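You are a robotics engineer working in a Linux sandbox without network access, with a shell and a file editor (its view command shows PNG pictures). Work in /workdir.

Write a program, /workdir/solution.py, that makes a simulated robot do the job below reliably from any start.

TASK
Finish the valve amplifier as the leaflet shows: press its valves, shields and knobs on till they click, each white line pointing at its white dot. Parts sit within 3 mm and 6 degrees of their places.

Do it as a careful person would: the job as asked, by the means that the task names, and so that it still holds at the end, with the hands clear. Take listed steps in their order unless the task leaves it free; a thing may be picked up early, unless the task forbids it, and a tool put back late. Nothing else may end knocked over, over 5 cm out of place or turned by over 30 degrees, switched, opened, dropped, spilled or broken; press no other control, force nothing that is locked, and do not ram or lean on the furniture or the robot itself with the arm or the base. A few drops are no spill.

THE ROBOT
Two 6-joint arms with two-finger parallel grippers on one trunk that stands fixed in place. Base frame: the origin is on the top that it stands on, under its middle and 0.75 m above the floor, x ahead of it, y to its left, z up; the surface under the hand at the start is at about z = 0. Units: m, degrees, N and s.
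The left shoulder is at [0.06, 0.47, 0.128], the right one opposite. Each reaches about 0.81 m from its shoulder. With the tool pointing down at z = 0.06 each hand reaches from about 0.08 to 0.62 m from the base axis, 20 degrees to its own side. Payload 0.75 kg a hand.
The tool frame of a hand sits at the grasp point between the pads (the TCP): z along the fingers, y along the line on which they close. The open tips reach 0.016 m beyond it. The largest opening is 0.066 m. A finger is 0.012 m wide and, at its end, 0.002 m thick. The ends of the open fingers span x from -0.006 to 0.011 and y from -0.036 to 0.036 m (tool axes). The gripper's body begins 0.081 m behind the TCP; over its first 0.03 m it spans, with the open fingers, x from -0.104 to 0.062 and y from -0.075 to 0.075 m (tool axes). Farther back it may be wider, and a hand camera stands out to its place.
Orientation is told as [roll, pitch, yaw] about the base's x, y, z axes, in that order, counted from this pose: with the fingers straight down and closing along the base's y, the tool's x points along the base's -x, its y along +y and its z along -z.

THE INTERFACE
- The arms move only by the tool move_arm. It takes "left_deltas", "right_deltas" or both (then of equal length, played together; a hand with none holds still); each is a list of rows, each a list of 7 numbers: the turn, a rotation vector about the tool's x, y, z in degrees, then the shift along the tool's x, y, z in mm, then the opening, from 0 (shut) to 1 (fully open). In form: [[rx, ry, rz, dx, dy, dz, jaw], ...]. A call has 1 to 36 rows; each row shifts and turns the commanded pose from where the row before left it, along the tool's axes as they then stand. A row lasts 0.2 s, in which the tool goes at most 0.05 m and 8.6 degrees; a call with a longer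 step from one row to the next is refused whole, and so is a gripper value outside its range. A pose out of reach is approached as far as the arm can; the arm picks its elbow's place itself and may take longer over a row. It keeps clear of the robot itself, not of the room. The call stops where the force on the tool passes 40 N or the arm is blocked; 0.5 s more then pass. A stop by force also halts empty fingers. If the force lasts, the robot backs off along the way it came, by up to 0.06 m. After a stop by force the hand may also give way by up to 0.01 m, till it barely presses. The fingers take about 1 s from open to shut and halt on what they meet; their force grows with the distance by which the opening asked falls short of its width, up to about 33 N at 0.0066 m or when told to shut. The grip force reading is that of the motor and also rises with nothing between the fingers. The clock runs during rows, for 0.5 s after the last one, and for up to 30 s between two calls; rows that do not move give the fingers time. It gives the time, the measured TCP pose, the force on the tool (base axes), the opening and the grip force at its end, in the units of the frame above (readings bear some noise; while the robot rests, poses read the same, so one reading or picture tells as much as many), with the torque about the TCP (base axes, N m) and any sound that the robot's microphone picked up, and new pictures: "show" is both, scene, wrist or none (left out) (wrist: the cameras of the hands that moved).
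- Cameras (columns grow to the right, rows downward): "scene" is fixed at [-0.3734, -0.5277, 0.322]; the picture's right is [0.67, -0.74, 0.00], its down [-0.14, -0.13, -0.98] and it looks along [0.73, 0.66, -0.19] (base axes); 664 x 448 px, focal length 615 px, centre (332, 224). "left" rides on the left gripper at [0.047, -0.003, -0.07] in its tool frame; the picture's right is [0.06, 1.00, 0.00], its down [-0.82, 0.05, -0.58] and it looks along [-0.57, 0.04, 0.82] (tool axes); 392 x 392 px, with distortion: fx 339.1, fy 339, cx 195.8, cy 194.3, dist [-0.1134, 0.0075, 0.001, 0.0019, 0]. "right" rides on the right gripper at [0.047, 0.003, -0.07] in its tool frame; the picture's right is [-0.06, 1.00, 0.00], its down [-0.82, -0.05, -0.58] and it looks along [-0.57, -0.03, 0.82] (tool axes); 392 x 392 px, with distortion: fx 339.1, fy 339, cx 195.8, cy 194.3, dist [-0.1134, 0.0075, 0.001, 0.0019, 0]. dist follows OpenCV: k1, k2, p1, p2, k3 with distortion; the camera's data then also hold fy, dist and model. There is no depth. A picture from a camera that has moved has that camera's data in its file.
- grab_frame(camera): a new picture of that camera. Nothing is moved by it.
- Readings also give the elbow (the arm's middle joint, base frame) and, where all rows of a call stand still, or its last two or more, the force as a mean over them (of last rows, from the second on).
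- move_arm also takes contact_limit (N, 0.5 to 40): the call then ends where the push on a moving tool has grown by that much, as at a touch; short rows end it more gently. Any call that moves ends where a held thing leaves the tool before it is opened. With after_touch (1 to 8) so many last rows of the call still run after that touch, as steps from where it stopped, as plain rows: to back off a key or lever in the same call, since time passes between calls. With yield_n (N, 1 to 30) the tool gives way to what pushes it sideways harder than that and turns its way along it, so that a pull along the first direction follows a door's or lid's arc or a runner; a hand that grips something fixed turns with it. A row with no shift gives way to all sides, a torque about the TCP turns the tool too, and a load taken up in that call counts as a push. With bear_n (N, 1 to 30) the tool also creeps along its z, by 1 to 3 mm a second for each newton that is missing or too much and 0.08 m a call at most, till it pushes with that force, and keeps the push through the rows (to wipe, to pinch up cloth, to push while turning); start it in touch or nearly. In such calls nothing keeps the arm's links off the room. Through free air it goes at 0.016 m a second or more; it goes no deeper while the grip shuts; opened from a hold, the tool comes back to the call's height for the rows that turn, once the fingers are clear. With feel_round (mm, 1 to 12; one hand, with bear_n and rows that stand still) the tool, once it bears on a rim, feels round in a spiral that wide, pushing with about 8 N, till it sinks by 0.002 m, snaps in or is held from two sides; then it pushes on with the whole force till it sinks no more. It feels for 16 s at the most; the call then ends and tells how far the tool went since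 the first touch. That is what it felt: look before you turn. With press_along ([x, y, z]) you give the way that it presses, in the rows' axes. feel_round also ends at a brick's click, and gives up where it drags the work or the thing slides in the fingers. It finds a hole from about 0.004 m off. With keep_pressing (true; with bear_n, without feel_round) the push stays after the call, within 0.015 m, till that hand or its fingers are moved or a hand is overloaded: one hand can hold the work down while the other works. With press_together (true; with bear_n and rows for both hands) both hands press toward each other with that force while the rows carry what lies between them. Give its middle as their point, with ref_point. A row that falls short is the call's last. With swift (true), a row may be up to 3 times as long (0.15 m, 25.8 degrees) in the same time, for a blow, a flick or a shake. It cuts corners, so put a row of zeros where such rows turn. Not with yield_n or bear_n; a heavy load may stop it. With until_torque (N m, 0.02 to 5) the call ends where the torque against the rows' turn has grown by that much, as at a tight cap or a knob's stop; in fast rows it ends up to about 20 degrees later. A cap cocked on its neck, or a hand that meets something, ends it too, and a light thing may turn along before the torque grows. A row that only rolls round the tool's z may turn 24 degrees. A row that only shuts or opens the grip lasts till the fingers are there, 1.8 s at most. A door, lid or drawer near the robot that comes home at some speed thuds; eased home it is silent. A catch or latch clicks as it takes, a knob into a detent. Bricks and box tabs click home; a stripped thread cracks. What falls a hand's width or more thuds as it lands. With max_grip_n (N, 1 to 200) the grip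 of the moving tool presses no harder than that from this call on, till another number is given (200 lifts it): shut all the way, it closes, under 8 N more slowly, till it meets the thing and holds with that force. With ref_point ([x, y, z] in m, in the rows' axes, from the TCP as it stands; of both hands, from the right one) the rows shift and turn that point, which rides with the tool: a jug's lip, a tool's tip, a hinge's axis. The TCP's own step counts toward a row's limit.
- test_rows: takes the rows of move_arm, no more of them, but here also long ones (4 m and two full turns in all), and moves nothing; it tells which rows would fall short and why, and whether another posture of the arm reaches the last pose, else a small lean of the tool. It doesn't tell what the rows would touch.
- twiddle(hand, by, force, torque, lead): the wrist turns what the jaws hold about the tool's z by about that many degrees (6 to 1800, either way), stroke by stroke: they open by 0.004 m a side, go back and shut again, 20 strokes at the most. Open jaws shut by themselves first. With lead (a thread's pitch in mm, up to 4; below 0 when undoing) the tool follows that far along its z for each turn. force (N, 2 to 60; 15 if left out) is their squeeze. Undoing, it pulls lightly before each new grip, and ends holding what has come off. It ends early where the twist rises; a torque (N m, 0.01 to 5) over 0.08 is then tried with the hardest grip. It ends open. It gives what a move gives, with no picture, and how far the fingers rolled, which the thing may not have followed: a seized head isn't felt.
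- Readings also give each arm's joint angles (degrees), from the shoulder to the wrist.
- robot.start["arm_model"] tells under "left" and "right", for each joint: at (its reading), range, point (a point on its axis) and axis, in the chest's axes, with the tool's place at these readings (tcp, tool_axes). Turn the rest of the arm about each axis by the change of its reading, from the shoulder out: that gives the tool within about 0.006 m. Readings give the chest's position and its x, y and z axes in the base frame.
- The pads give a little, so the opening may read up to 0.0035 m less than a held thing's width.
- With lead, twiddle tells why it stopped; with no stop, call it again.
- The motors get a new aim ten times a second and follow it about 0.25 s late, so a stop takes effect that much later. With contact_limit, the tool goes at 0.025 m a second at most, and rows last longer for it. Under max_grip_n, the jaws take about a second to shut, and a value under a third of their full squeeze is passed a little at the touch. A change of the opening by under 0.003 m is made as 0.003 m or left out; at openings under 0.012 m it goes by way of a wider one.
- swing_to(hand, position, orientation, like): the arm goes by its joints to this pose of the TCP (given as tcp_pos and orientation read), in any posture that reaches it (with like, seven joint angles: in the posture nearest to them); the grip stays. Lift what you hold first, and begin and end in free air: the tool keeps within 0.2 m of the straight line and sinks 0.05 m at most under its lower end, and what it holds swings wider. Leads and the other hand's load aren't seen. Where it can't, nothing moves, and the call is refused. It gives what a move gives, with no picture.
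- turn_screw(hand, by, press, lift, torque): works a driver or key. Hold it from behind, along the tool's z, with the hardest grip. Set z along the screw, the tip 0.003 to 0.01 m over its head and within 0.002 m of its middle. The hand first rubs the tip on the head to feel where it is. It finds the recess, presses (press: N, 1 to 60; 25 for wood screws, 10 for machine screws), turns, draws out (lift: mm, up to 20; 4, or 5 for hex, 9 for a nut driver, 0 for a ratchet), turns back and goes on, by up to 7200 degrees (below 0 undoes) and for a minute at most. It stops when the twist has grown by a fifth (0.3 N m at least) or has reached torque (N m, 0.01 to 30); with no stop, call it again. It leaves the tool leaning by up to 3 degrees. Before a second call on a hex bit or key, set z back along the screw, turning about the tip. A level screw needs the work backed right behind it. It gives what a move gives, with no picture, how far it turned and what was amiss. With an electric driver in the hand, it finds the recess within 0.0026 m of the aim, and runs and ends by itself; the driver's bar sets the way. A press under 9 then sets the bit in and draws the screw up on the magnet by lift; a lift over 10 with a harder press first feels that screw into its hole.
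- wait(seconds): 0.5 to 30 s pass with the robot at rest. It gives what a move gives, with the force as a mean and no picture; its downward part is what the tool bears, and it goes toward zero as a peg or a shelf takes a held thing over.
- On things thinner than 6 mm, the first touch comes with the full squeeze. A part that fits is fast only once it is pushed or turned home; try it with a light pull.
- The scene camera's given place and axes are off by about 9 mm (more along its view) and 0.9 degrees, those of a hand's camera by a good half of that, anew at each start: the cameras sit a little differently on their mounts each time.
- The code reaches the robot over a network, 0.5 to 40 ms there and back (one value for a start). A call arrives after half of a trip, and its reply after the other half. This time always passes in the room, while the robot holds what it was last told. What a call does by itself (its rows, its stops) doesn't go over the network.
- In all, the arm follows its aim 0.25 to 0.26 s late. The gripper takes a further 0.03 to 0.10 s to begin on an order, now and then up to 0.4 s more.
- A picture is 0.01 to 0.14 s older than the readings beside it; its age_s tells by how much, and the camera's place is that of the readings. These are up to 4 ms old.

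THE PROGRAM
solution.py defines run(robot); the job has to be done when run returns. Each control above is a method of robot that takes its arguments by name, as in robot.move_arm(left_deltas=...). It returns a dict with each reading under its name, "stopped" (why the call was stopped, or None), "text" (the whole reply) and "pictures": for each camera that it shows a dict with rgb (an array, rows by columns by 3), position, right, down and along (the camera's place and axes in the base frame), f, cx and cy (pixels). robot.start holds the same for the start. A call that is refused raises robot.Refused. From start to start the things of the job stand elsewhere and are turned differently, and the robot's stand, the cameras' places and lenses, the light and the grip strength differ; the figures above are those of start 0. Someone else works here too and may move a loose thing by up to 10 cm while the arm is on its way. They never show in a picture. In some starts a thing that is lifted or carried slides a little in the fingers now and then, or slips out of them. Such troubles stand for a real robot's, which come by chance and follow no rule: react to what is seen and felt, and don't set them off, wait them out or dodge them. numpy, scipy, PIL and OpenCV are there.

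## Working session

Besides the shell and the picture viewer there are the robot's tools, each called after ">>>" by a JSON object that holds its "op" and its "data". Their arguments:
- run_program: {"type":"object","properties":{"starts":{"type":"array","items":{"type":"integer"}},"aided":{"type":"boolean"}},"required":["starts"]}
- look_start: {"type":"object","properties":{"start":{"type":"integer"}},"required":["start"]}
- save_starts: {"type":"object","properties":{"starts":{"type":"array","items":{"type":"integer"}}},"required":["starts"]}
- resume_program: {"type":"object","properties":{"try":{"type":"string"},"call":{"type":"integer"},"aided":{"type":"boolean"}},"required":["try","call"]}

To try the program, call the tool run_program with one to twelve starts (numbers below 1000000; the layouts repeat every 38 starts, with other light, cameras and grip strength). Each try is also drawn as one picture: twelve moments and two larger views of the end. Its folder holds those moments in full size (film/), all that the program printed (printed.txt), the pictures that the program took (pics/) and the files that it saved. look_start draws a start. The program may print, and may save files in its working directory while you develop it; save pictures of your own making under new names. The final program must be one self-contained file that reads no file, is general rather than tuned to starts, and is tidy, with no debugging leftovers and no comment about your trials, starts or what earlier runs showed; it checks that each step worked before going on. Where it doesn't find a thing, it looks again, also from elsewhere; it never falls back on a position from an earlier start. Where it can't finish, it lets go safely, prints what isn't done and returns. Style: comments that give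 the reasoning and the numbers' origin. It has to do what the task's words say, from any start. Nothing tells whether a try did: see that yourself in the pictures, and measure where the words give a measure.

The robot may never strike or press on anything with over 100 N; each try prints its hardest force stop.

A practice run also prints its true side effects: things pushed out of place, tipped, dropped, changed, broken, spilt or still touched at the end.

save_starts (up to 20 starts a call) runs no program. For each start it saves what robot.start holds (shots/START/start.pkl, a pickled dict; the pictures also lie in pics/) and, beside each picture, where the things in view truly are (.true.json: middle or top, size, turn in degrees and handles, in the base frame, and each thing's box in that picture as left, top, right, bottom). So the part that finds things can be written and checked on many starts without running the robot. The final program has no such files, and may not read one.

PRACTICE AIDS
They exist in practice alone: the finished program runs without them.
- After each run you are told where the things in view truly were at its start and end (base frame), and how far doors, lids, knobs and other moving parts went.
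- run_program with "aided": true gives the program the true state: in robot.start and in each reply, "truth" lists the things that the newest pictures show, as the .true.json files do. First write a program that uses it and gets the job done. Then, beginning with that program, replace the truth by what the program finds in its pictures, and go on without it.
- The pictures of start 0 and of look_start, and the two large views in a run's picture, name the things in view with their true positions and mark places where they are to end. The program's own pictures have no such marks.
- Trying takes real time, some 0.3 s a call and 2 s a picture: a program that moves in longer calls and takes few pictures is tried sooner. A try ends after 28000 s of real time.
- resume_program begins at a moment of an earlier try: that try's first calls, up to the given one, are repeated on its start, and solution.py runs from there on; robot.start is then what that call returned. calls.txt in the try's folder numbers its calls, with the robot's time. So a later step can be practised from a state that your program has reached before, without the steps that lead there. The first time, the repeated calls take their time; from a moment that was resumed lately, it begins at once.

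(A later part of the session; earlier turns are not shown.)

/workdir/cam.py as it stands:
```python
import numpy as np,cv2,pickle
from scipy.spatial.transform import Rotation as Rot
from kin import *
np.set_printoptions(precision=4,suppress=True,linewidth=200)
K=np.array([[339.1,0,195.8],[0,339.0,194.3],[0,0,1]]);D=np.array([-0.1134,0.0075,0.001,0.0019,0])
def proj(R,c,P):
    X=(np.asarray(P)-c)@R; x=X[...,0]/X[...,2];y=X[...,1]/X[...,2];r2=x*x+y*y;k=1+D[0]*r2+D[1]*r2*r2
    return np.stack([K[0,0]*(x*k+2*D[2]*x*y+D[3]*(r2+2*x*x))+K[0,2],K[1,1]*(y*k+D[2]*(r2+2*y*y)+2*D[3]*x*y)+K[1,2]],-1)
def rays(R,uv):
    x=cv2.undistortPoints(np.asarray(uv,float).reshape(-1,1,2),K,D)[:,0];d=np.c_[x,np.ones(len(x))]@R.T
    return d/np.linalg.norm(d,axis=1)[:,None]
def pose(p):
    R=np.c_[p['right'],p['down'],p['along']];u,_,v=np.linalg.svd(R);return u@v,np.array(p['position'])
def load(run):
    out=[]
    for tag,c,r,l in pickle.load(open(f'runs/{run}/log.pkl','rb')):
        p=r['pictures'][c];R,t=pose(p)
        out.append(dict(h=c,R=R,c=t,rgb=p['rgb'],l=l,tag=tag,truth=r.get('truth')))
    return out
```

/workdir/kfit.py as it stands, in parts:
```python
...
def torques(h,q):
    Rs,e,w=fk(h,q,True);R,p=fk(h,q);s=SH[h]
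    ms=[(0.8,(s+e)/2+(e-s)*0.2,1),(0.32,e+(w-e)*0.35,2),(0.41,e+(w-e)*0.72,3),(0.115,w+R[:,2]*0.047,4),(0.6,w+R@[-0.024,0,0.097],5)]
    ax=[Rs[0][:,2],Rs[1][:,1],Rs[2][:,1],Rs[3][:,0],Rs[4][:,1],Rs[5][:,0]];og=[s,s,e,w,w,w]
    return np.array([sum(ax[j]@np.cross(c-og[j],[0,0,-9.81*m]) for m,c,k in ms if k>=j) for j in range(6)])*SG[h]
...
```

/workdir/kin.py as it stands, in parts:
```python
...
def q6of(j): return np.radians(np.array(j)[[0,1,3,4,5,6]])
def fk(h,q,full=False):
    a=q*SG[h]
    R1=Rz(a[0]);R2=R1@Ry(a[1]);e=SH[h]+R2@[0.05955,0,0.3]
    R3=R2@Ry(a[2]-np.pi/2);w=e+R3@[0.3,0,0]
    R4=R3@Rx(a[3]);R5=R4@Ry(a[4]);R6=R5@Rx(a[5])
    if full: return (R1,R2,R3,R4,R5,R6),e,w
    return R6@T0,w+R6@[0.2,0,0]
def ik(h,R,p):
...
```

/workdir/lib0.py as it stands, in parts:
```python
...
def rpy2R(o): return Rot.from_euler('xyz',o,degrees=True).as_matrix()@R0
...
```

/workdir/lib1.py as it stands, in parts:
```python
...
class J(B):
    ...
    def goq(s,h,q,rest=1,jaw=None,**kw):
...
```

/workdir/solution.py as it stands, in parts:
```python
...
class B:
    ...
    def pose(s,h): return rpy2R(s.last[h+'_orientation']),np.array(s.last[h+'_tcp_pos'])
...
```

```bash
cd /workdir; cat $(ls -d runs/*_start4 | tail -1)/printed.txt | head -16
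```

```text
arrive 4.9 dq [ 0.43  0.04 -0.71 -0.09  0.25  0.33] mm [-1.6 -3.1  3.4] F [0.9, -1.4, 3.2]
wait 5.9 dq [ 0.44  0.09 -0.65 -0.09  0.14  0.34] mm [-1.5 -3.3  2.7] F [1.6, -1.6, 3.4]
wait 7.4 dq [ 0.43  0.08 -0.53 -0.09  0.04  0.33] mm [-1.5 -3.2  2.2] F [1.3, -1.5, 4.0]
wait 9.9 dq [ 0.4   0.17 -0.56 -0.06  0.11  0.3 ] mm [-1.4 -3.1  1.6] F [0.0, -0.2, 2.3]
wait 14.4 dq [ 0.45  0.19 -0.41 -0.11  0.03  0.35] mm [-1.7 -3.   0.7] F [-0.8, -0.3, 2.4]
wait 22.9 dq [ 0.44  0.32 -0.4  -0.14  0.11  0.35] mm [-1.7 -2.8 -0.4] F [-0.1, 1.0, 1.3]
wait 39.4 dq [ 0.45  0.41 -0.34 -0.19  0.04  0.35] mm [-1.5 -2.8 -1.4] F [-1.1, 1.2, 0.0]
+0.3 40.3 dq [ 0.15  0.19 -0.27 -0.49 -0.34  0.06] mm [ 1.7 -1.7 -0. ] F [1.8, -1.8, 2.2]
+0.3 41.2 dq [-0.04 -0.18  0.02 -0.38 -0.31 -0.16] mm [1.8 0.2 1.3] F [2.2, -3.5, 3.3]
+0.3 42.1 dq [-0.1  -0.31 -0.25 -0.33 -0.23 -0.23] mm [ 2.4 -0.3  3.6] F [-0.5, 2.1, 1.4]
+0.3 43.1 dq [-0.05 -0.43 -0.27 -0.37 -0.27 -0.11] mm [ 2.2 -0.5  4.5] F [0.0, -0.3, 2.0]
-0.3 44.0 dq [ 0.27 -0.07  0.01 -0.17  0.17  0.21] mm [-1.6 -0.2  0.5] F [0.7, -0.5, 1.4]
-0.3 44.9 dq [ 0.19  0.21 -0.01  0.1   0.46  0.14] mm [-2.3  0.2 -1.4] F [-3.6, 5.8, -2.5]
-0.3 45.8 dq [ 0.25  0.52  0.24 -0.06  0.39  0.13] mm [-2.4  0.6 -5.1] F [-1.5, 2.7, -3.2]
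-0.3 46.7 dq [0.31 0.83 0.28 0.02 0.34 0.2 ] mm [-2.8 -0.2 -7.8] F [-1.9, 2.7, -4.4]
-0.3 47.6 dq [ 0.21  1.07  0.41 -0.14  0.09  0.02] mm [ -1.3  -0.  -10.4] F [1.0, -2.7, -2.3]
```

```bash
cd /workdir; cat > fr.py <<'E'
from cam import *
from lib0 import rpy2R
exec(open('kfit.py').read().split("V=pickle")[1].split('\n',1)[1].split('for run')[0])
im=np.full((900,1500,3),255,np.uint8)
for r,(run,h,n) in enumerate((('006_start2','left',24),('006_start4','left',24),('006_start1','right',14))):
    W=[v for v in load(run) if v['h']==h][:n];prev=None
    for v in W:
        qc=np.radians(v['tag']);q=q6of(v['l'][h+'_joint angles'])
        if prev is not None:
            tau=torques(h,q)
            for j in range(6):
                d=np.degrees(qc-prev)[j];e=np.degrees(qc-q)[j]
                x=[d/100,tau[1]/8,tau[2]/8,tau[3]/1.5,tau[4]/1.5,tau[5]/.3][j]
                cv2.circle(im,(int(125+250*j+x*110),int(150+300*r-e*80)),3,(0,0,255) if d>0 else (255,0,0),-1 if abs(d)>3 else 1)
        prev=qc
    for k in(-1.5,-1,-.5,0,.5,1,1.5): cv2.line(im,(0,int(150+300*r-k*80)),(1500,int(150+300*r-k*80)),(200,200,200) if k else (0,0,0))
for j in range(6): cv2.line(im,(125+250*j,0),(125+250*j,900),(200,200,200))
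cv2.imwrite('v/a.png',cv2.resize(im,None,fx=.7,fy=.7,interpolation=cv2.INTER_AREA))
E
python3 fr.py
```

```text
(no output)
```

View /workdir/v/a.png

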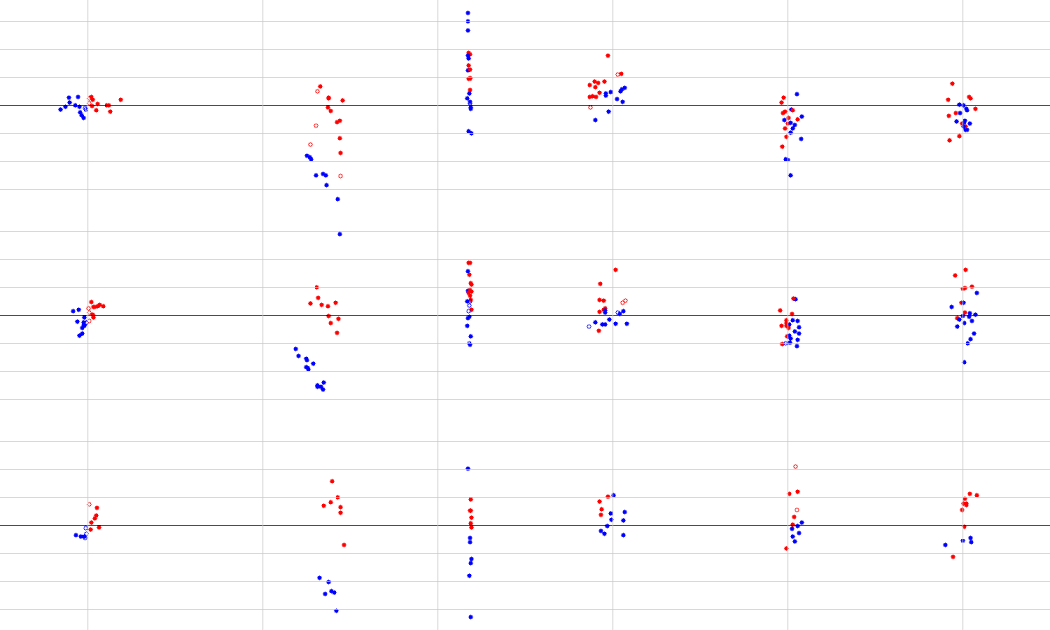

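```bash
mkdir -p /workdir/src; cd /workdir; cat > src/a_base.py <<'E'
import cv2
import numpy as np
from scipy.optimize import least_squares
from scipy.spatial.transform import Rotation

MM = 0.001
DEG = np.pi / 180
EX, EY, UP = np.eye(3)
SIDES = ("left", "right")


# --------------------------------------------------------------------------- geometry

def unit(v):
    return v / (np.linalg.norm(v, axis=-1, keepdims=True) + 1e-12)


def turn(rotvec):
    """The rotation matrix of a rotation vector."""
    return cv2.Rodrigues(np.asarray(rotvec, float))[0]


def turn_of(matrix):
    """The rotation vector of a rotation matrix."""
    return Rotation.from_matrix(matrix).as_rotvec()


def angle_between(a, b):
    return np.arccos(np.clip(unit(a) @ unit(b), -1, 1))


def heading(angle):
    return np.array([np.cos(angle), np.sin(angle), 0.0])


def wrapped(angle):
    return (angle + np.pi) % (2 * np.pi) - np.pi


def axes_from(z, x):
    """Axes with the given z, and with x as near to the given one as it can be."""
    z = unit(np.asarray(z, float))
    x = x - z * (x @ z)
    if np.linalg.norm(x) < 1e-6:
        x = np.cross(z, [0.48, 0.6, 0.64])
    x = unit(x)
    return np.column_stack([x, np.cross(z, x), z])


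class Pose:
    """A rigid placement. pose @ pose chains two, pose @ points places points."""

    def __init__(self, R=np.eye(3), p=(0, 0, 0)):
        self.R, self.p = R, np.array(p, float)

    def __matmul__(self, other):
        if isinstance(other, Pose):
            return Pose(self.R @ other.R, self.R @ other.p + self.p)
        return np.asarray(other) @ self.R.T + self.p

    def inv(self):
        return Pose(self.R.T, -self.R.T @ self.p)

    def local(self, points):
        return (points - self.p) @ self.R

    def shifted(self, by):
        return Pose(self.R, self.p + by)

    def nudged(self, step):
        """Turned about its own origin by step[:3] and shifted by step[3:], along the outer axes."""
        return Pose(turn(step[:3]) @ self.R, self.p + step[3:])

    def toward(self, other, share):
        return self.nudged(share * np.r_[turn_of(other.R @ self.R.T), other.p - self.p])

    def gap(self, other):
        """The distance and the angle to another pose."""
        return np.linalg.norm(self.p - other.p), np.linalg.norm(turn_of(self.R.T @ other.R))


def flat_pose(x, y, yaw, z=0.0):
    return Pose(turn(UP * yaw), (x, y, z))


# --------------------------------------------------------------------------- the arms

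# Link lengths as robot.start["arm_model"] gives them.
UPPER_ARM = np.array([0.05955, 0, 0.3])
FOREARM, HAND = 0.3, 0.2
WRIST_TO_TOOL = np.array([[0, 0, 1], [0, 1, 0], [-1, 0, 0.0]])
# The joints' ranges less a margin. Past 76 degrees the waist meets the trunk; the wrist is kept
# bent one way, clear of its singular posture.
JOINT_RANGE = np.array([[-60, 74], [-95, 67], [16, 172], [-165, 165], [14, 122], [-169, 169]]) * DEG
PARKED = np.array([0, -30, 100, 0, 105, 0]) * DEG
# How far a joint trails its command through friction: first values, adapted as the arm moves.
JOINT_LAG = np.array([0.15, 0.75, 0.35, 0.15, 0.2, 0.2]) * DEG
FULL_OPENING = 66 * MM


class Arm:
    """Kinematics of one arm. Joint angles are always those that the motors read; `errors` holds what
    calibration found between these and the truth: 6 joint offsets, the shoulder's shift, and the turn
    and shift of the camera on its mount."""

    def __init__(self, side, start):
        self.side = side
        self.shoulder = np.add(start["chest position"], start["arm_model"][side]["point"][1])
        self.signs = np.array([-1, 1, 1, -1, 1, -1]) if side == "left" else np.ones(6)
        self.errors = np.zeros(15)
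        self.lag = JOINT_LAG.copy()
        self.last_way = np.zeros(6)
        self.opening = FULL_OPENING
        self.nominal_mount = read_tool(start, side).inv() @ read_camera(start["pictures"][side])

    def links(self, q, errors):
        """Elbow, wrist and tool pose."""
        a = (q + errors[:6]) * self.signs
        upper = turn(UP * a[0]) @ turn(EY * a[1])
        fore = upper @ turn(EY * (a[2] - np.pi / 2))
        R = fore @ turn(EX * a[3]) @ turn(EY * a[4]) @ turn(EX * a[5]) @ WRIST_TO_TOOL
        elbow = self.shoulder + errors[6:9] + upper @ UPPER_ARM
        wrist = elbow + fore[:, 0] * FOREARM
        return elbow, wrist, Pose(R, wrist + R[:, 2] * HAND)

    def tool(self, q):
        return self.links(q, self.errors)[2]

    def tool_as_read(self, q):
        return self.links(q, np.zeros(15))[2]

    def mount(self, errors=None):
        """The camera's pose in the tool frame."""
        return self.nominal_mount.nudged((self.errors if errors is None else errors)[9:])

    def solve(self, pose, errors):
        wrist = pose.p - HAND * pose.R[:, 2] - self.shoulder - errors[6:9]
        out, upper = np.hypot(*wrist[:2]), np.linalg.norm(UPPER_ARM)
        span, crank = np.hypot(out, wrist[2]), np.arctan2(UPPER_ARM[0], UPPER_ARM[2])
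        rise = np.arccos(np.clip((upper ** 2 + span ** 2 - FOREARM ** 2) / (2 * upper * span), -1, 1))
        bend = np.arccos(np.clip((span ** 2 - upper ** 2 - FOREARM ** 2) / (2 * upper * FOREARM), -1, 1))
        waist, lean, elbow = np.arctan2(wrist[1], wrist[0]), np.arctan2(out, wrist[2]) - rise - crank, bend + crank
        W = (turn(UP * waist) @ turn(EY * (lean + elbow - np.pi / 2))).T @ pose.R @ WRIST_TO_TOOL.T
        a = [waist, lean, elbow, np.arctan2(W[1, 0], -W[2, 0]), np.arccos(np.clip(W[0, 0], -1, 1)),
             np.arctan2(W[0, 1], W[0, 2])]
        return wrapped(a * self.signs - errors[:6])

    def reach(self, pose, spare=0.0):
        """The joint angles for a true tool pose, or None if they are not within range by `spare`."""
        q = self.solve(pose, self.errors)
        return q if np.all((q > JOINT_RANGE[:, 0] + spare) & (q < JOINT_RANGE[:, 1] - spare)) else None


def read_tool(reply, side):
    turned = Rotation.from_euler("xyz", reply[side + "_orientation"], degrees=True).as_matrix()
    return Pose(turned @ np.diag([-1.0, 1, -1]), reply[side + "_tcp_pos"])


def read_camera(picture):
    return Pose(axes_from(picture["along"], np.asarray(picture["right"])), picture["position"])


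class Driver:
    """Sends moves to the robot and keeps its latest readings."""

    def __init__(self, robot):
        self.robot, self.reply = robot, robot.start
        self.arms = {side: Arm(side, robot.start) for side in SIDES}

    def joints(self, arm):
        """The TCP reading is finer than the joint readings, so it is used wherever both agree."""
        coarse = np.delete(self.reply[arm.side + "_joint angles"], 2) * DEG
        change = wrapped(arm.solve(read_tool(self.reply, arm.side), np.zeros(15)) - coarse)
        return coarse + change if np.abs(change).max() < 0.4 * DEG else coarse

    def tool(self, arm):
        return arm.tool(self.joints(arm))

    def width(self, arm):
        return self.reply[arm.side + "_width"]

    def send(self, arm, rows, **options):
        """Plays rows of (turn, shift); False if the robot stopped on the way."""
        rows = [[*map(float, row), arm.opening / FULL_OPENING] for row in rows]
        for first in range(0, len(rows), 36):
            self.reply = self.robot.move_arm(**{arm.side + "_deltas": rows[first:first + 36]}, **options)
            if self.reply["stopped"] or "out of reach" in self.reply["text"]:
                return False
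        return True

    def follow(self, arm, path, stride=40 * MM, **options):
        """Moves through a list of joint angles. Each joint is led by its friction lag while it moves;
        the lead is taken back at the end, or the joint would creep on while the robot rests."""
        begin = q = self.joints(arm)
        aims, lead = [q], np.zeros(6)
        for goal in path:
            way = goal - q
            lead = np.where(np.abs(way) > 0.04 * DEG, np.sign(way) * arm.lag, lead)
            distance = np.linalg.norm(arm.tool(goal).p - arm.tool(q).p)
            count = int(max(distance / stride, np.abs(way).max() / (8 * DEG))) + 1
            aims += [q + way * k / count + lead for k in range(1, count + 1)]
            q = goal
        rows = []
        poses = [arm.tool_as_read(aim) for aim in aims + [aims[-1]] * 2 + [q]]
        for a, b in zip(poses, poses[1:]):
            distance, angle = a.gap(b)
            count = int(max(distance / (48 * MM), angle / (8.4 * DEG))) + 1
            for k in range(count):
                step = a.toward(b, k / count).inv() @ a.toward(b, (k + 1) / count)
                rows.append(np.r_[turn_of(step.R) / DEG, step.p / MM])
        done = self.send(arm, rows, **options)
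        # A joint that turned round and went far falls short by twice the error of its lag.
        way = np.sign(lead) * (np.abs(q - begin) > 3 * DEG) * done
        if len(path) == 1:
            short = (q - self.joints(arm)) * way * (way * arm.last_way < 0)
            arm.lag = np.clip(arm.lag + 0.2 * short, 0.3 * JOINT_LAG, 2.5 * JOINT_LAG)
        arm.last_way = way
        return done

    def settle(self, arm, pose, within=0.6 * MM, tries=5):
        """Corrects the small rest by which the soft joints miss a pose."""
        q = arm.solve(pose, arm.errors)
        for _ in range(tries):
            distance, angle = self.tool(arm).gap(pose)
            if distance + 0.05 * angle < within or not self.follow(arm, [q]):
                break
        return self.tool(arm).gap(pose)[0]

    def set_opening(self, arm, opening, **options):
        arm.opening = float(np.clip(opening, 0, FULL_OPENING))
        self.send(arm, np.zeros((2, 6)), **options)

    def look(self, arm):
        picture = self.robot.grab_frame(camera=arm.side)["pictures"][arm.side]
        # The picture's own pose is newer than the last reply's, should the arm have crept since.
        q = self.joints(arm)
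        change = wrapped(arm.solve(read_camera(picture) @ arm.nominal_mount.inv(), np.zeros(15)) - q)
        return View(arm, q + change if np.abs(change).max() < 2 * DEG else q, picture, self.width(arm))
E
cat > src/b_view.py <<'E'


# --------------------------------------------------------------------------- pictures

class View:
    """A hand camera's picture with the pose that it was taken from."""

    def __init__(self, arm, q, picture, width):
        self.arm, self.q, self.width = arm, q, width
        self.rgb = np.asarray(picture["rgb"], np.float32)
        self.size = np.array(self.rgb.shape[1::-1])
        self.focal = np.array([picture["f"], picture.get("fy", picture["f"])])
        self.centre = np.array([picture["cx"], picture["cy"]])
        self.dist = np.asarray(picture.get("dist", np.zeros(5)), float)
        self.place()

    def place(self):
        self.tool = self.arm.tool(self.q)
        self.camera = self.tool @ self.arm.mount()

    def project(self, points, camera=None):
        """Pixels of points; those behind the camera or far outside its field get (-99, -99)."""
        P = (camera or self.camera).local(points)
        depth = np.maximum(P[..., 2], 1e-4)
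        x, y = P[..., 0] / depth, P[..., 1] / depth
        k1, k2, p1, p2, k3 = self.dist
        r2 = x * x + y * y
        radial = 1 + r2 * (k1 + r2 * (k2 + r2 * k3))
        uv = np.stack([x * radial + 2 * p1 * x * y + p2 * (r2 + 2 * x * x),
                       y * radial + 2 * p2 * x * y + p1 * (r2 + 2 * y * y)], -1)
        return np.where((r2 < 1.5)[..., None], uv * self.focal + self.centre, -99.0)

    def inside(self, uv, border=2):
        return np.all((uv >= border) & (uv <= self.size - 1 - border), axis=-1)

    def pixel_size(self, point):
        return max(self.camera.local(point)[2], 0.03) / self.focal[0]


def sample(image, uv):
    """Bilinear values of an image at pixels of any array shape."""
    flat = uv.reshape(-1, 2).astype(np.float32)
    grid = np.zeros((len(flat) // 1024 + 1, 1024, 2), np.float32)
    grid.reshape(-1, 2)[:len(flat)] = flat
    values = cv2.remap(image, grid, None, cv2.INTER_LINEAR, borderMode=cv2.BORDER_REPLICATE)
    return values.reshape(-1, *image.shape[2:])[:len(flat)].reshape(uv.shape[:-1] + image.shape[2:])


def square(count, step):
    """A centred square grid of points in the plane z = 0."""
    line = (np.arange(count) - (count - 1) / 2) * step
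    return np.stack([*np.meshgrid(line, line), np.zeros((count, count))], -1)


def vertex(before, at, after):
    """Where the parabola through three equally spaced values peaks, from the middle one."""
    return np.clip((before - after) / np.minimum(2 * (before - 2 * at + after), -1e-9), -1, 1)


def aimed(arm, eye, target, roll):
    """The tool pose that puts the camera at `eye`, facing `target`, its picture's right toward `roll`."""
    return Pose(axes_from(target - eye, heading(roll)), eye) @ arm.mount().inv()


# --------------------------------------------------------------------------- the amplifier

# The amplifier's frame lies on the table under its middle: x along the sockets, from GAIN to VOLUME,
# y toward the transformers. Its measures were triangulated from hand camera pictures.
DECK, SOCKET_TOP = 50 * MM, 63.8 * MM
SOCKETS = np.array([[-75, -2], [-25, -2], [26, -2], [75, -2]]) * MM
SHAFTS = np.array([[-62, -60], [0, -60], [62, -60]]) * MM
SOCKET_DOT, SHAFT_DOT = heading(-90 * DEG), heading(-135 * DEG)
PATCH_STEP = 0.4 * MM


def drawn(half, shape):
    """A smooth-edged template of a shape(x, y), given in mm."""
    count = int(2 * half * MM / PATCH_STEP)
    x, y, _ = np.moveaxis(square(4 * count, PATCH_STEP / 4) / MM, -1, 0)
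    return cv2.resize(shape(x, y).astype(np.float32), (count, count), interpolation=cv2.INTER_AREA)


def socket_face(x, y):
    face = (np.hypot(x, y) < 15.5) & (np.hypot(x, y) > 4.2) & ~((np.abs(x) < 1.3) & (np.abs(y + 2.8) < 2.8))
    for pin in (np.arange(8) + 0.5) * 45 * DEG:
        face &= np.hypot(x - 8.7 * np.sin(pin), y - 8.7 * np.cos(pin)) > 1.4
    return face


def deck_marks():
    """(place, template) of the 4 socket faces, the 7 white dots and the 30 dial ticks."""
    dot = drawn(4.8, lambda x, y: np.hypot(x, y) < 3)
    marks = [(np.r_[xy, SOCKET_TOP], drawn(11.2, socket_face)) for xy in SOCKETS]
    marks += [(np.r_[xy, DECK] + 24 * MM * SOCKET_DOT, dot) for xy in SOCKETS]
    marks += [(np.r_[xy, DECK] + 18 * MM * SHAFT_DOT, dot) for xy in SHAFTS]
    for angle in np.arange(-45, 199, 27) * DEG:
        c, s, _ = heading(angle)
        tick = drawn(3.6, lambda x, y: (np.abs(x * c + y * s) < 2) & (np.abs(y * c - x * s) < 0.5))
        marks += [(np.r_[xy, DECK] + 16.26 * MM * heading(angle), tick) for xy in SHAFTS]
    return marks


MARKS = deck_marks()


def match_marks(view, amp, marks, reach):
    """Looks for deck marks within `reach` of where they should be. Gives their places and pixels.
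    Correlation is normalised, so that glare on the deck does no harm."""
    red = np.ascontiguousarray(view.rgb[..., 0])
    places, pixels = [], []
    for place, template in marks:
        if not view.inside(view.project(amp @ place), 5):
            continue
        grid = square(len(template) + 2 * int(reach / PATCH_STEP), PATCH_STEP)
        patch = sample(red, view.project(amp @ (place + grid)))
        blur = 0.9 * view.pixel_size(amp @ place) / PATCH_STEP
        template = cv2.GaussianBlur(template, (0, 0), blur, borderType=cv2.BORDER_REPLICATE)
        score = cv2.matchTemplate(patch, template, cv2.TM_CCOEFF_NORMED)
        row, column = np.unravel_index(score.argmax(), score.shape)
        if score.max() > 0.7 and 0 < min(row, column) and max(row, column) < len(score) - 1:
            peak = np.array([column + vertex(*score[row, column - 1:column + 2]),
                             row + vertex(*score[row - 1:row + 2, column])])
            places.append(place)
            pixels.append(view.project(amp @ (place + np.r_[(peak - (len(score) - 1) / 2) * PATCH_STEP, 0])))
    return np.reshape(places, (-1, 3)), np.reshape(pixels, (-1, 2))


def track_amp(view, amp, doubt):
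    """Refines the amplifier's pose in one view, from coarse marks to fine ones. `doubt` is how far the
    given pose may be off. Gives the pose, and the marks that agree with it."""
    step = np.zeros(6)
    spread = np.repeat([doubt / 0.25, doubt], 3)
    stages = [(22 * MM, MARKS[:4], 6), (8 * MM, MARKS[:11], 2), (3 * MM, MARKS, 0.7), (1.6 * MM, MARKS, 0.4)]
    for reach, marks, noise in stages:
        if reach > 3 * doubt and reach > 3 * MM:
            continue
        places, pixels = match_marks(view, amp.nudged(step), marks, reach)
        if len(places):
            step = least_squares(lambda s: np.r_[(view.project(amp.nudged(s) @ places) - pixels).ravel() / noise,
                                                 s / spread], step, loss="cauchy", x_scale=0.01).x
    amp = amp.nudged(step)
    good = np.linalg.norm(view.project(amp @ places) - pixels, axis=1) < 1.2
    return amp, places[good], pixels[good]


def search_amp(view):
    """Finds the amplifier anywhere in a view, by its row of four pale sockets on blue."""
    step, middle = 2 * MM, np.array([0.3, 0.05, SOCKET_TOP])
    uv = view.project(middle + square(320, step))
    colour = sample(view.rgb, uv) * view.inside(uv)[..., None]
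    pale = np.log(colour[..., 0] + 20)
    guesses = []
    grid = square(100, step)
    for yaw in np.arange(0, 360, 4) * DEG:
        x, y, _ = np.moveaxis(grid @ turn(UP * yaw), -1, 0)
        discs = np.min([np.hypot(x - sx, y - sy) for sx, sy in SOCKETS], axis=0) < 15.5 * MM
        around = (np.abs(x) < 98 * MM) & (np.abs(y) < 24 * MM) & ~discs
        score = cv2.filter2D(pale, -1, (discs / discs.sum() - around / around.sum()).astype(np.float32))
        row, column = np.unravel_index(score.argmax(), score.shape)
        guesses.append((score.max(), *(middle[:2] + (np.array([column, row]) - 159.5) * step), yaw))
    found = [track_amp(view, flat_pose(*guess[1:]), 10 * MM) for guess in sorted(guesses, reverse=True)[:6]]
    amp, places, _ = max(found, key=lambda result: len(result[1]))
    return amp if len(places) >= 14 else None


def calibrate(arms, amp, sightings):
    """Fits the arms' errors and the amplifier's place to sightings (view, places, pixels) of its marks.
    Gives the amplifier's pose and the median miss in pixels."""
    # Expected sizes of the errors, from the robot's description.
    spread = np.r_[np.full(6, 2.5 * DEG), 1 * MM, 1 * MM, 2 * MM, np.full(3, 0.6 * DEG), np.full(3, 5 * MM)]

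    def misses(x):
        errors = dict(zip(arms, x[3:].reshape(-1, 15)))
        out = []
        for view, places, pixels in sightings:
            mine = errors[view.arm]
            camera = view.arm.links(view.q, mine)[2] @ view.arm.mount(mine)
            out.append((view.project(flat_pose(*x[:3]) @ places, camera) - pixels).ravel())
        return np.concatenate(out)

    def cost(x):
        # The marks of one view share that view's pose noise, so each counts as 2 pixels unsure.
        miss = misses(x) / 2
        return np.r_[miss / (1 + miss ** 2) ** 0.25, (x[3:].reshape(-1, 15) / spread).ravel()]

    first = np.r_[amp.p[:2], np.arctan2(amp.R[1, 0], amp.R[0, 0]), np.ravel([arm.errors for arm in arms])]
    x = least_squares(cost, first, x_scale=0.01).x
    for arm, errors in zip(arms, x[3:].reshape(-1, 15)):
        arm.errors = errors
    for view, _, _ in sightings:
        view.place()
    return flat_pose(*x[:3]), np.median(np.abs(misses(x)))
E
cat > x_common.py <<'E'

import pickle,time
np.set_printoptions(precision=4,suppress=True,linewidth=200)
HP=np.array([[0,.036,.016],[0,-.036,.016],[.06,0,-.07],[-.104,.03,-.095],[-.104,-.03,-.095],[.03,.075,-.081],[.03,-.075,-.081],[-.03,.075,-.081],[-.03,-.075,-.081],[0,0,-.2]])
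def high(arm,q0,q,zmin=0.135):
    for t in np.linspace(0.1,1,10):
        P=arm.tool(q0+(q-q0)*t)@HP
        if P[:,2].min()<zmin or (P[:,0]-np.maximum(P[:,2],0)*0.45).max()>0.40 or np.hypot(P[:,0],P[:,1]).min()<0.13: return False
    return True
def gohigh(d,arm,q):
    if high(arm,d.joints(arm),q): return d.follow(arm,[q])
    for k in range(300):
        rng=np.random.default_rng(k);m=(d.joints(arm)+q)/2+rng.normal(size=6)*0.25
        if arm.reach(arm.tool(m)) is not None and high(arm,d.joints(arm),m) and high(arm,m,q): return d.follow(arm,[m,q])
    print('no path');return False
def do_cal(d,n=9,verbose=False):
    for arm in d.arms.values(): d.follow(arm,[PARKED])
    amp=None;S=[];rng=np.random.default_rng(0)
    for arm in d.arms.values():
        s=1 if arm.side=='left' else -1
        if amp is None:
            q=arm.reach(aimed(arm,np.array([0.27,0.14,0.38]),np.array([0.31,0.05,0.05]),np.pi/2));gohigh(d,arm,q)
            v=d.look(arm);amp=search_amp(v);print('amp',amp and amp.p)
            amp=flat_pose(*amp.p[:2],np.arctan2(amp.R[1,0],amp.R[0,0]))
        C=[]
        while len(C)<150:
            tgt=amp@np.array([0,-0.03,DECK]);el=rng.uniform(0,38)*DEG
            eye=tgt+rng.uniform(.17,.3)*(np.sin(el)*heading(rng.uniform(0,6.28))+np.cos(el)*UP)
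            q=arm.reach(aimed(arm,eye,tgt,rng.uniform(0,6.28)),2*DEG)
            if q is not None and abs(q[3])<1.9 and high(arm,q,q): C.append(q)
        C=np.array(C);Wt=np.array([2,2,1.5,1,1.3,0.6]);ch=[int(np.argmin(np.abs(C[:,3])+np.abs(C[:,5])))]
        while len(ch)<n: ch.append(int(np.argmax(np.min(np.linalg.norm((C[:,None]-C[ch][None])*Wt,axis=2),1))))
        while ch:
            k=min(ch,key=lambda i:np.abs(C[i]-d.joints(arm)).max());ch.remove(k)
            if not gohigh(d,arm,C[k]): print('fail',d.reply['text']);continue
            v=d.look(arm);a,pl,px=track_amp(v,amp,20*MM)
            if len(pl)<12:
                a=search_amp(v)
                if a is not None: a,pl,px=track_amp(v,a,1*MM)
            if verbose: print(arm.side,len(pl),(C[k]-v.q)/DEG,arm.lag/DEG)
            if len(pl)>=12: S.append((v,pl,px));amp,m=calibrate(list(d.arms.values()),amp,S)
        gohigh(d,arm,PARKED)
    print('cal',len(S),m,amp.p,np.arctan2(amp.R[1,0],amp.R[0,0])/DEG)
    for arm in d.arms.values(): print(arm.side,(arm.errors[:6]/DEG).round(1),(arm.errors[6:9]/MM).round(1),(arm.errors[9:12]/DEG).round(1),(arm.errors[12:]/MM).round(1),'lag',(arm.lag/DEG).round(2))
    return amp,S
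def vdump(v): return dict(side=v.arm.side,q=v.q,width=v.width,pic=dict(rgb=v.rgb.astype(np.uint8),f=v.focal[0],fy=v.focal[1],cx=v.centre[0],cy=v.centre[1],dist=v.dist))
def adump(d): return {s:dict(a.__dict__,nominal_mount=(a.nominal_mount.R,a.nominal_mount.p)) for s,a in d.arms.items()}
E
cat > e5.py <<'E'
def run(robot):
    d=Driver(robot);t0=time.process_time()
    amp,S=do_cal(d,verbose=True);print('cpu',time.process_time()-t0)
    arm=d.arms['left'];rng=np.random.default_rng(1)
    for k in range(4):
        T=Pose(turn(rng.normal(size=3)*0.2)@np.diag([-1.,1,-1]),[0.3,0.1+0.06*k,0.19]);gohigh(d,arm,arm.reach(T));o=[]
        for i in range(5):
            o.append(d.tool(arm).gap(T)[0]);d.follow(arm,[arm.reach(T)])
        d.reply=robot.wait(seconds=10);o.append(d.tool(arm).gap(T)[0]);T=T.shifted(-UP*0.02);d.follow(arm,[arm.reach(T)])
        print((np.array(o)/MM).round(1),'down',(d.tool(arm).p-T.p)/MM)
    pickle.dump(dict(arms=adump(d),amp=(amp.R,amp.p),S=[(vdump(v),a,b) for v,a,b in S]),open('cal.pkl','wb'))
E
cat src/a_base.py src/b_view.py x_common.py e5.py > solution.py
```

```text
(no output)
```

>>> {"op": "run_program", "data": {"starts": [4]}}

```text
start 4: the program ran to its end; ended at 177 s after 73 calls; force stops 0; side effects: none; picture: runs/008_start4/film.png
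truly, at the start (base frame, m): valve amplifier middle [0.306, 0.058, 0.051], turned -19.0 degrees; short valve middle [0.26, 0.296, 0.045], turned -90.0 degrees; short valve middle [0.26, 0.234, 0.045], turned -90.0 degrees; tall valve middle [0.33, 0.296, 0.058], turned -90.0 degrees; tall valve middle [0.33, 0.234, 0.058], turned -90.0 degrees; valve shield middle [0.361, -0.161, 0.046], turned -94.0 degrees; valve shield middle [0.356, -0.229, 0.046], turned -94.0 degrees; pointer knob middle [0.237, -0.163, 0.017], turned 163.0 degrees; pointer knob middle [0.297, -0.191, 0.017], turned -94.0 degrees; pointer knob middle [0.205, -0.204, 0.011], turned 89.0 degrees; knob board middle [0.309, -0.192, 0.004], turned -94.0 degrees; valve board middle [0.295, 0.265, 0.012], turned -90.0 degrees; amplifier leaflet middle [0.595, 0.032, 0.133], turned -85.0 degrees; red plug middle [0.262, -0.291, 0.007], turned 90.0 degrees; red patch lead middle [0.392, -0.312, 0.003]; red plug middle [0.262, -0.333, 0.007], turned 90.0 degrees
truly, at the end (base frame, m): valve amplifier middle [0.306, 0.058, 0.051], turned -19.0 degrees; short valve middle [0.26, 0.296, 0.045], turned -90.0 degrees; short valve middle [0.26, 0.234, 0.045], turned -90.0 degrees; tall valve middle [0.33, 0.296, 0.058], turned -90.0 degrees; tall valve middle [0.33, 0.234, 0.058], turned -90.0 degrees; valve shield middle [0.361, -0.161, 0.046], turned -94.0 degrees; valve shield middle [0.356, -0.229, 0.046], turned -94.0 degrees; pointer knob middle [0.237, -0.163, 0.017], turned 163.0 degrees; pointer knob middle [0.297, -0.191, 0.017], turned -94.0 degrees; pointer knob middle [0.205, -0.204, 0.011], turned 89.0 degrees; valve board middle [0.295, 0.265, 0.012], turned -90.0 degrees; synthesizer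 tune knob middle [0.358, -0.496, 0.064], turned to 135.0 degrees (shut 0.0, open 270.0); synthesizer speed knob middle [0.358, -0.552, 0.064], turned to 135.0 degrees (shut 0.0, open 270.0); synthesizer decay knob middle [0.358, -0.608, 0.064], turned to 135.0 degrees (shut 0.0, open 270.0); patch synthesizer middle [0.302, -0.58, 0.029], turned -90.0 degrees; green plug middle [0.262, -0.416, 0.007], turned 90.0 degrees
truly, parts that move: synthesizer tune knob turns from 0 (shut) to 270 (open) degrees: 135 at the start, 135 to 135 on the way, 135 at the end; synthesizer speed knob turns from 0 (shut) to 270 (open) degrees: 135 at the start, 135 to 135 on the way, 135 at the end; synthesizer decay knob turns from 0 (shut) to 270 (open) degrees: 135 at the start, 135 to 135 on the way, 135 at the end
eft_joint angles: [-2.4, -30.7, 0.0, 100.6, 1.7, 105.0, -1.3]
left_elbow: [-0.0417, 0.466, 0.4159]
right_tcp_pos: [0.2563, -0.0413, 0.1466]
right_orientation: [2.1, 3.3, 70.1]
right_ft_force: [-1.3, -4.1, -2.9]
right_ft_torque: [0.23, -0.01, 0.01]
right_width: 0.0659
right_grip_force: 0.0
right_joint angles: [64.6, 26.0, 0.0, 69.0, 1.8, 88.6, -5.5]
right_elbow: [0.1389, -0.303, 0.3721]
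right joints allow a turn about the tool's z of: [180.0, -170.0]
chest position: [-0.0002, 0.0001, 0.1282]
chest axes: [[1.0, 0.0, 0.0], [0.0, 1.0, 0.0], [0.0, 0.0, 1.0]]
right 41 [ 0.0265 -0.1155  0.2869 -0.1291 -0.1514 -0.5883] [0.0551 0.6327 0.548  0.15   0.2    0.2   ]
right 41 [ 0.0084  1.0566 -1.4111  0.6091  0.5908  0.4444] [0.0816 0.6327 0.548  0.076  0.2    0.2   ]
right 40 [-0.5557 -0.0072 -0.7628  0.7091  0.3922 -0.7491] [0.0816 0.6217 0.3807 0.076  0.1108 0.2   ]
no path
fail clock: 68.2
left_tcp_pos: [0.2574, 0.4722, 0.3208]
left_orientation: [-1.5, -5.1, 0.7]
left_ft_force: [-0.4, 0.5, -0.3]
left_ft_torque: [-0.01, -0.03, 0.0]
left_width: 0.0659
left_grip_force: 0.1
left_joint angles: [-2.3, -30.7, 0.0, 100.6, 1.7, 105.1, -1.3]
left_elbow: [-0.0417, 0.466, 0.4159]
right_tcp_pos: [0.2629, 0.0543, 0.2391]
right_orientation: [10.4, 27.3, -91.5]
right_ft_force: [1.5, 6.7, 2.6]
right_ft_torque: [-0.19, 0.11, 0.0]
right_width: 0.0659
right_grip_force: 0.0
right_joint angles: [69.3, 21.8, 0.0, 62.6, -1.4, 66.4, 163.5]
right_elbow: [0.1191, -0.3139, 0.3839]
right joints allow a turn about the tool's z of: [10.0, -330.0]
chest position: [-0.0002, 0.0001, 0.1282]
chest axes: [[1.0, 0.0, 0.0], [0.0, 1.0, 0.0], [0.0, 0.0, 1.0]]
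right 41 [ 0.1876 -2.6617  5.7275 -0.1645 -3.1154  0.5246] [0.045 0.225 0.105 0.076 0.06  0.076]
right 40 [-0.1158 -0.2538 -0.6022  0.3912  0.3122 -0.3363] [0.045  0.2561 0.105  0.076  0.06   0.076 ]
right 38 [-0.1011  0.3533  0.2398  0.2136 -0.2678 -0.3449] [0.045  0.2561 0.105  0.045  0.06   0.076 ]
cal 16 0.17496083817424335 [0.3029 0.0578 0.    ] -18.7589025784163
left [-0.8 -0.2  0.2  1.3  1.5  0. ] [0.  0.2 0.8] [-0.1 -0.3  0. ] [-0.9 -1.2 -0.9] lag [0.04 0.64 0.47 0.38 0.07 0.46]
right [-0.6  0.3 -0.2  1.2  1.4  0.9] [-0.  -0.2  0.1] [ 0.  -0.   0.1] [ 4.3 -5.7  4.4] lag [0.04 0.26 0.32 0.36 0.16 0.48]
cpu 5.907663816
[7.6 4.7 0.7 1.  4.1 2.7] down [-1.7902  0.026  -1.0906]
[2.  1.5 2.5 0.3 0.5 1.1] down [-0.1287  1.583  -0.3105]
[2.7 1.8 0.8 0.4 1.3 1.7] down [ 1.0967 -0.5733  0.5821]
[1.1 1.  1.7 2.9 0.7 1.3] down [-0.0385 -0.0163 -0.4525]
```

```bash
cd /workdir; python3 - <<'E'
from cam import *
from lib0 import rpy2R
for h in('left','right'):
  W=[v for v in load('006_start4') if v['h']==h];o=[]
  for v in W:
    R=rpy2R(v['l'][h+'_orientation']);Rq,pq=fk(h,q6of(v['l'][h+'_joint angles']));o.append(np.r_[R.T@(v['c']-v['l'][h+'_tcp_pos'])*1000,Rq.T@(v['c']-pq)*1000,np.degrees(Rot.from_matrix(R.T@v['R']).as_rotvec())])
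  print(np.mean(o,0),np.std(o,0))
E
cat > e6.py <<'E'
def run(robot):
    b=J(robot); h='left'
    def qm(): return ik(h,*b.pose(h))
    b.goq('right',np.radians([0,-30,100,0,105,0]))
    for p in([0.3,0.3,0.19],[0.3,0.03,0.17]):
        R=rpy2R([10,10,0]);q=ik(h,R,np.array(p));o=[]
        for s in(1,-1,1,-1):
            b.goq(h,q+np.radians(3)*s*np.array([1,-1,1,1,1,1]),rest=0);b.goq(h,q,rest=1);o.append(qm()-q)
        o=np.degrees(o);print('b',((o[0]+o[2]-o[1]-o[3])/4).round(2),'mid',o.mean(0).round(2))
        o=[]
        for s in(1,-1):
            b.goq(h,q+np.radians(3)*s,rest=0);b.goq(h,q,rest=1);o.append(qm()-q)
        o=np.degrees(o);print('b',((o[0]-o[1])/2).round(2),'mid',o.mean(0).round(2))
    o=[]
    for k in range(4): b.last=robot.wait(seconds=.5);o.append(np.degrees(qm()-q).round(2))
    print(np.array(o))
    for s in(1,-1):
        b.goq(h,q+np.radians(3)*s,rest=0);rows=[]
        for k in range(8): rows+=b.rows(h,*fk(h,q+np.radians([.5,1.3,.8,.5,.6,.5])*s*(1-k/8)*(-1)**(k+1)))
        rows+=b.rows(h,*fk(h,q)); b.last=robot.move_arm(left_deltas=rows);print('dither',np.degrees(qm()-q).round(2))
E
cat lib0.py kin.py lib1.py e6.py > solution.py
```

```text
[ 47.625   -2.8238 -69.9505  47.6265  -2.9596 -70.1315 -28.0401 -26.4237  83.6235] [0.4003 0.735  0.2977 0.4266 0.6922 0.3853 0.0611 0.0677 0.0338]
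[ 47.8446   2.4208 -70.973   47.7937   2.5078 -71.0951 -26.9097 -28.5626  90.1985] [0.2958 0.4091 0.2445 0.3343 0.4559 0.3814 0.0749 0.0476 0.0278]
```

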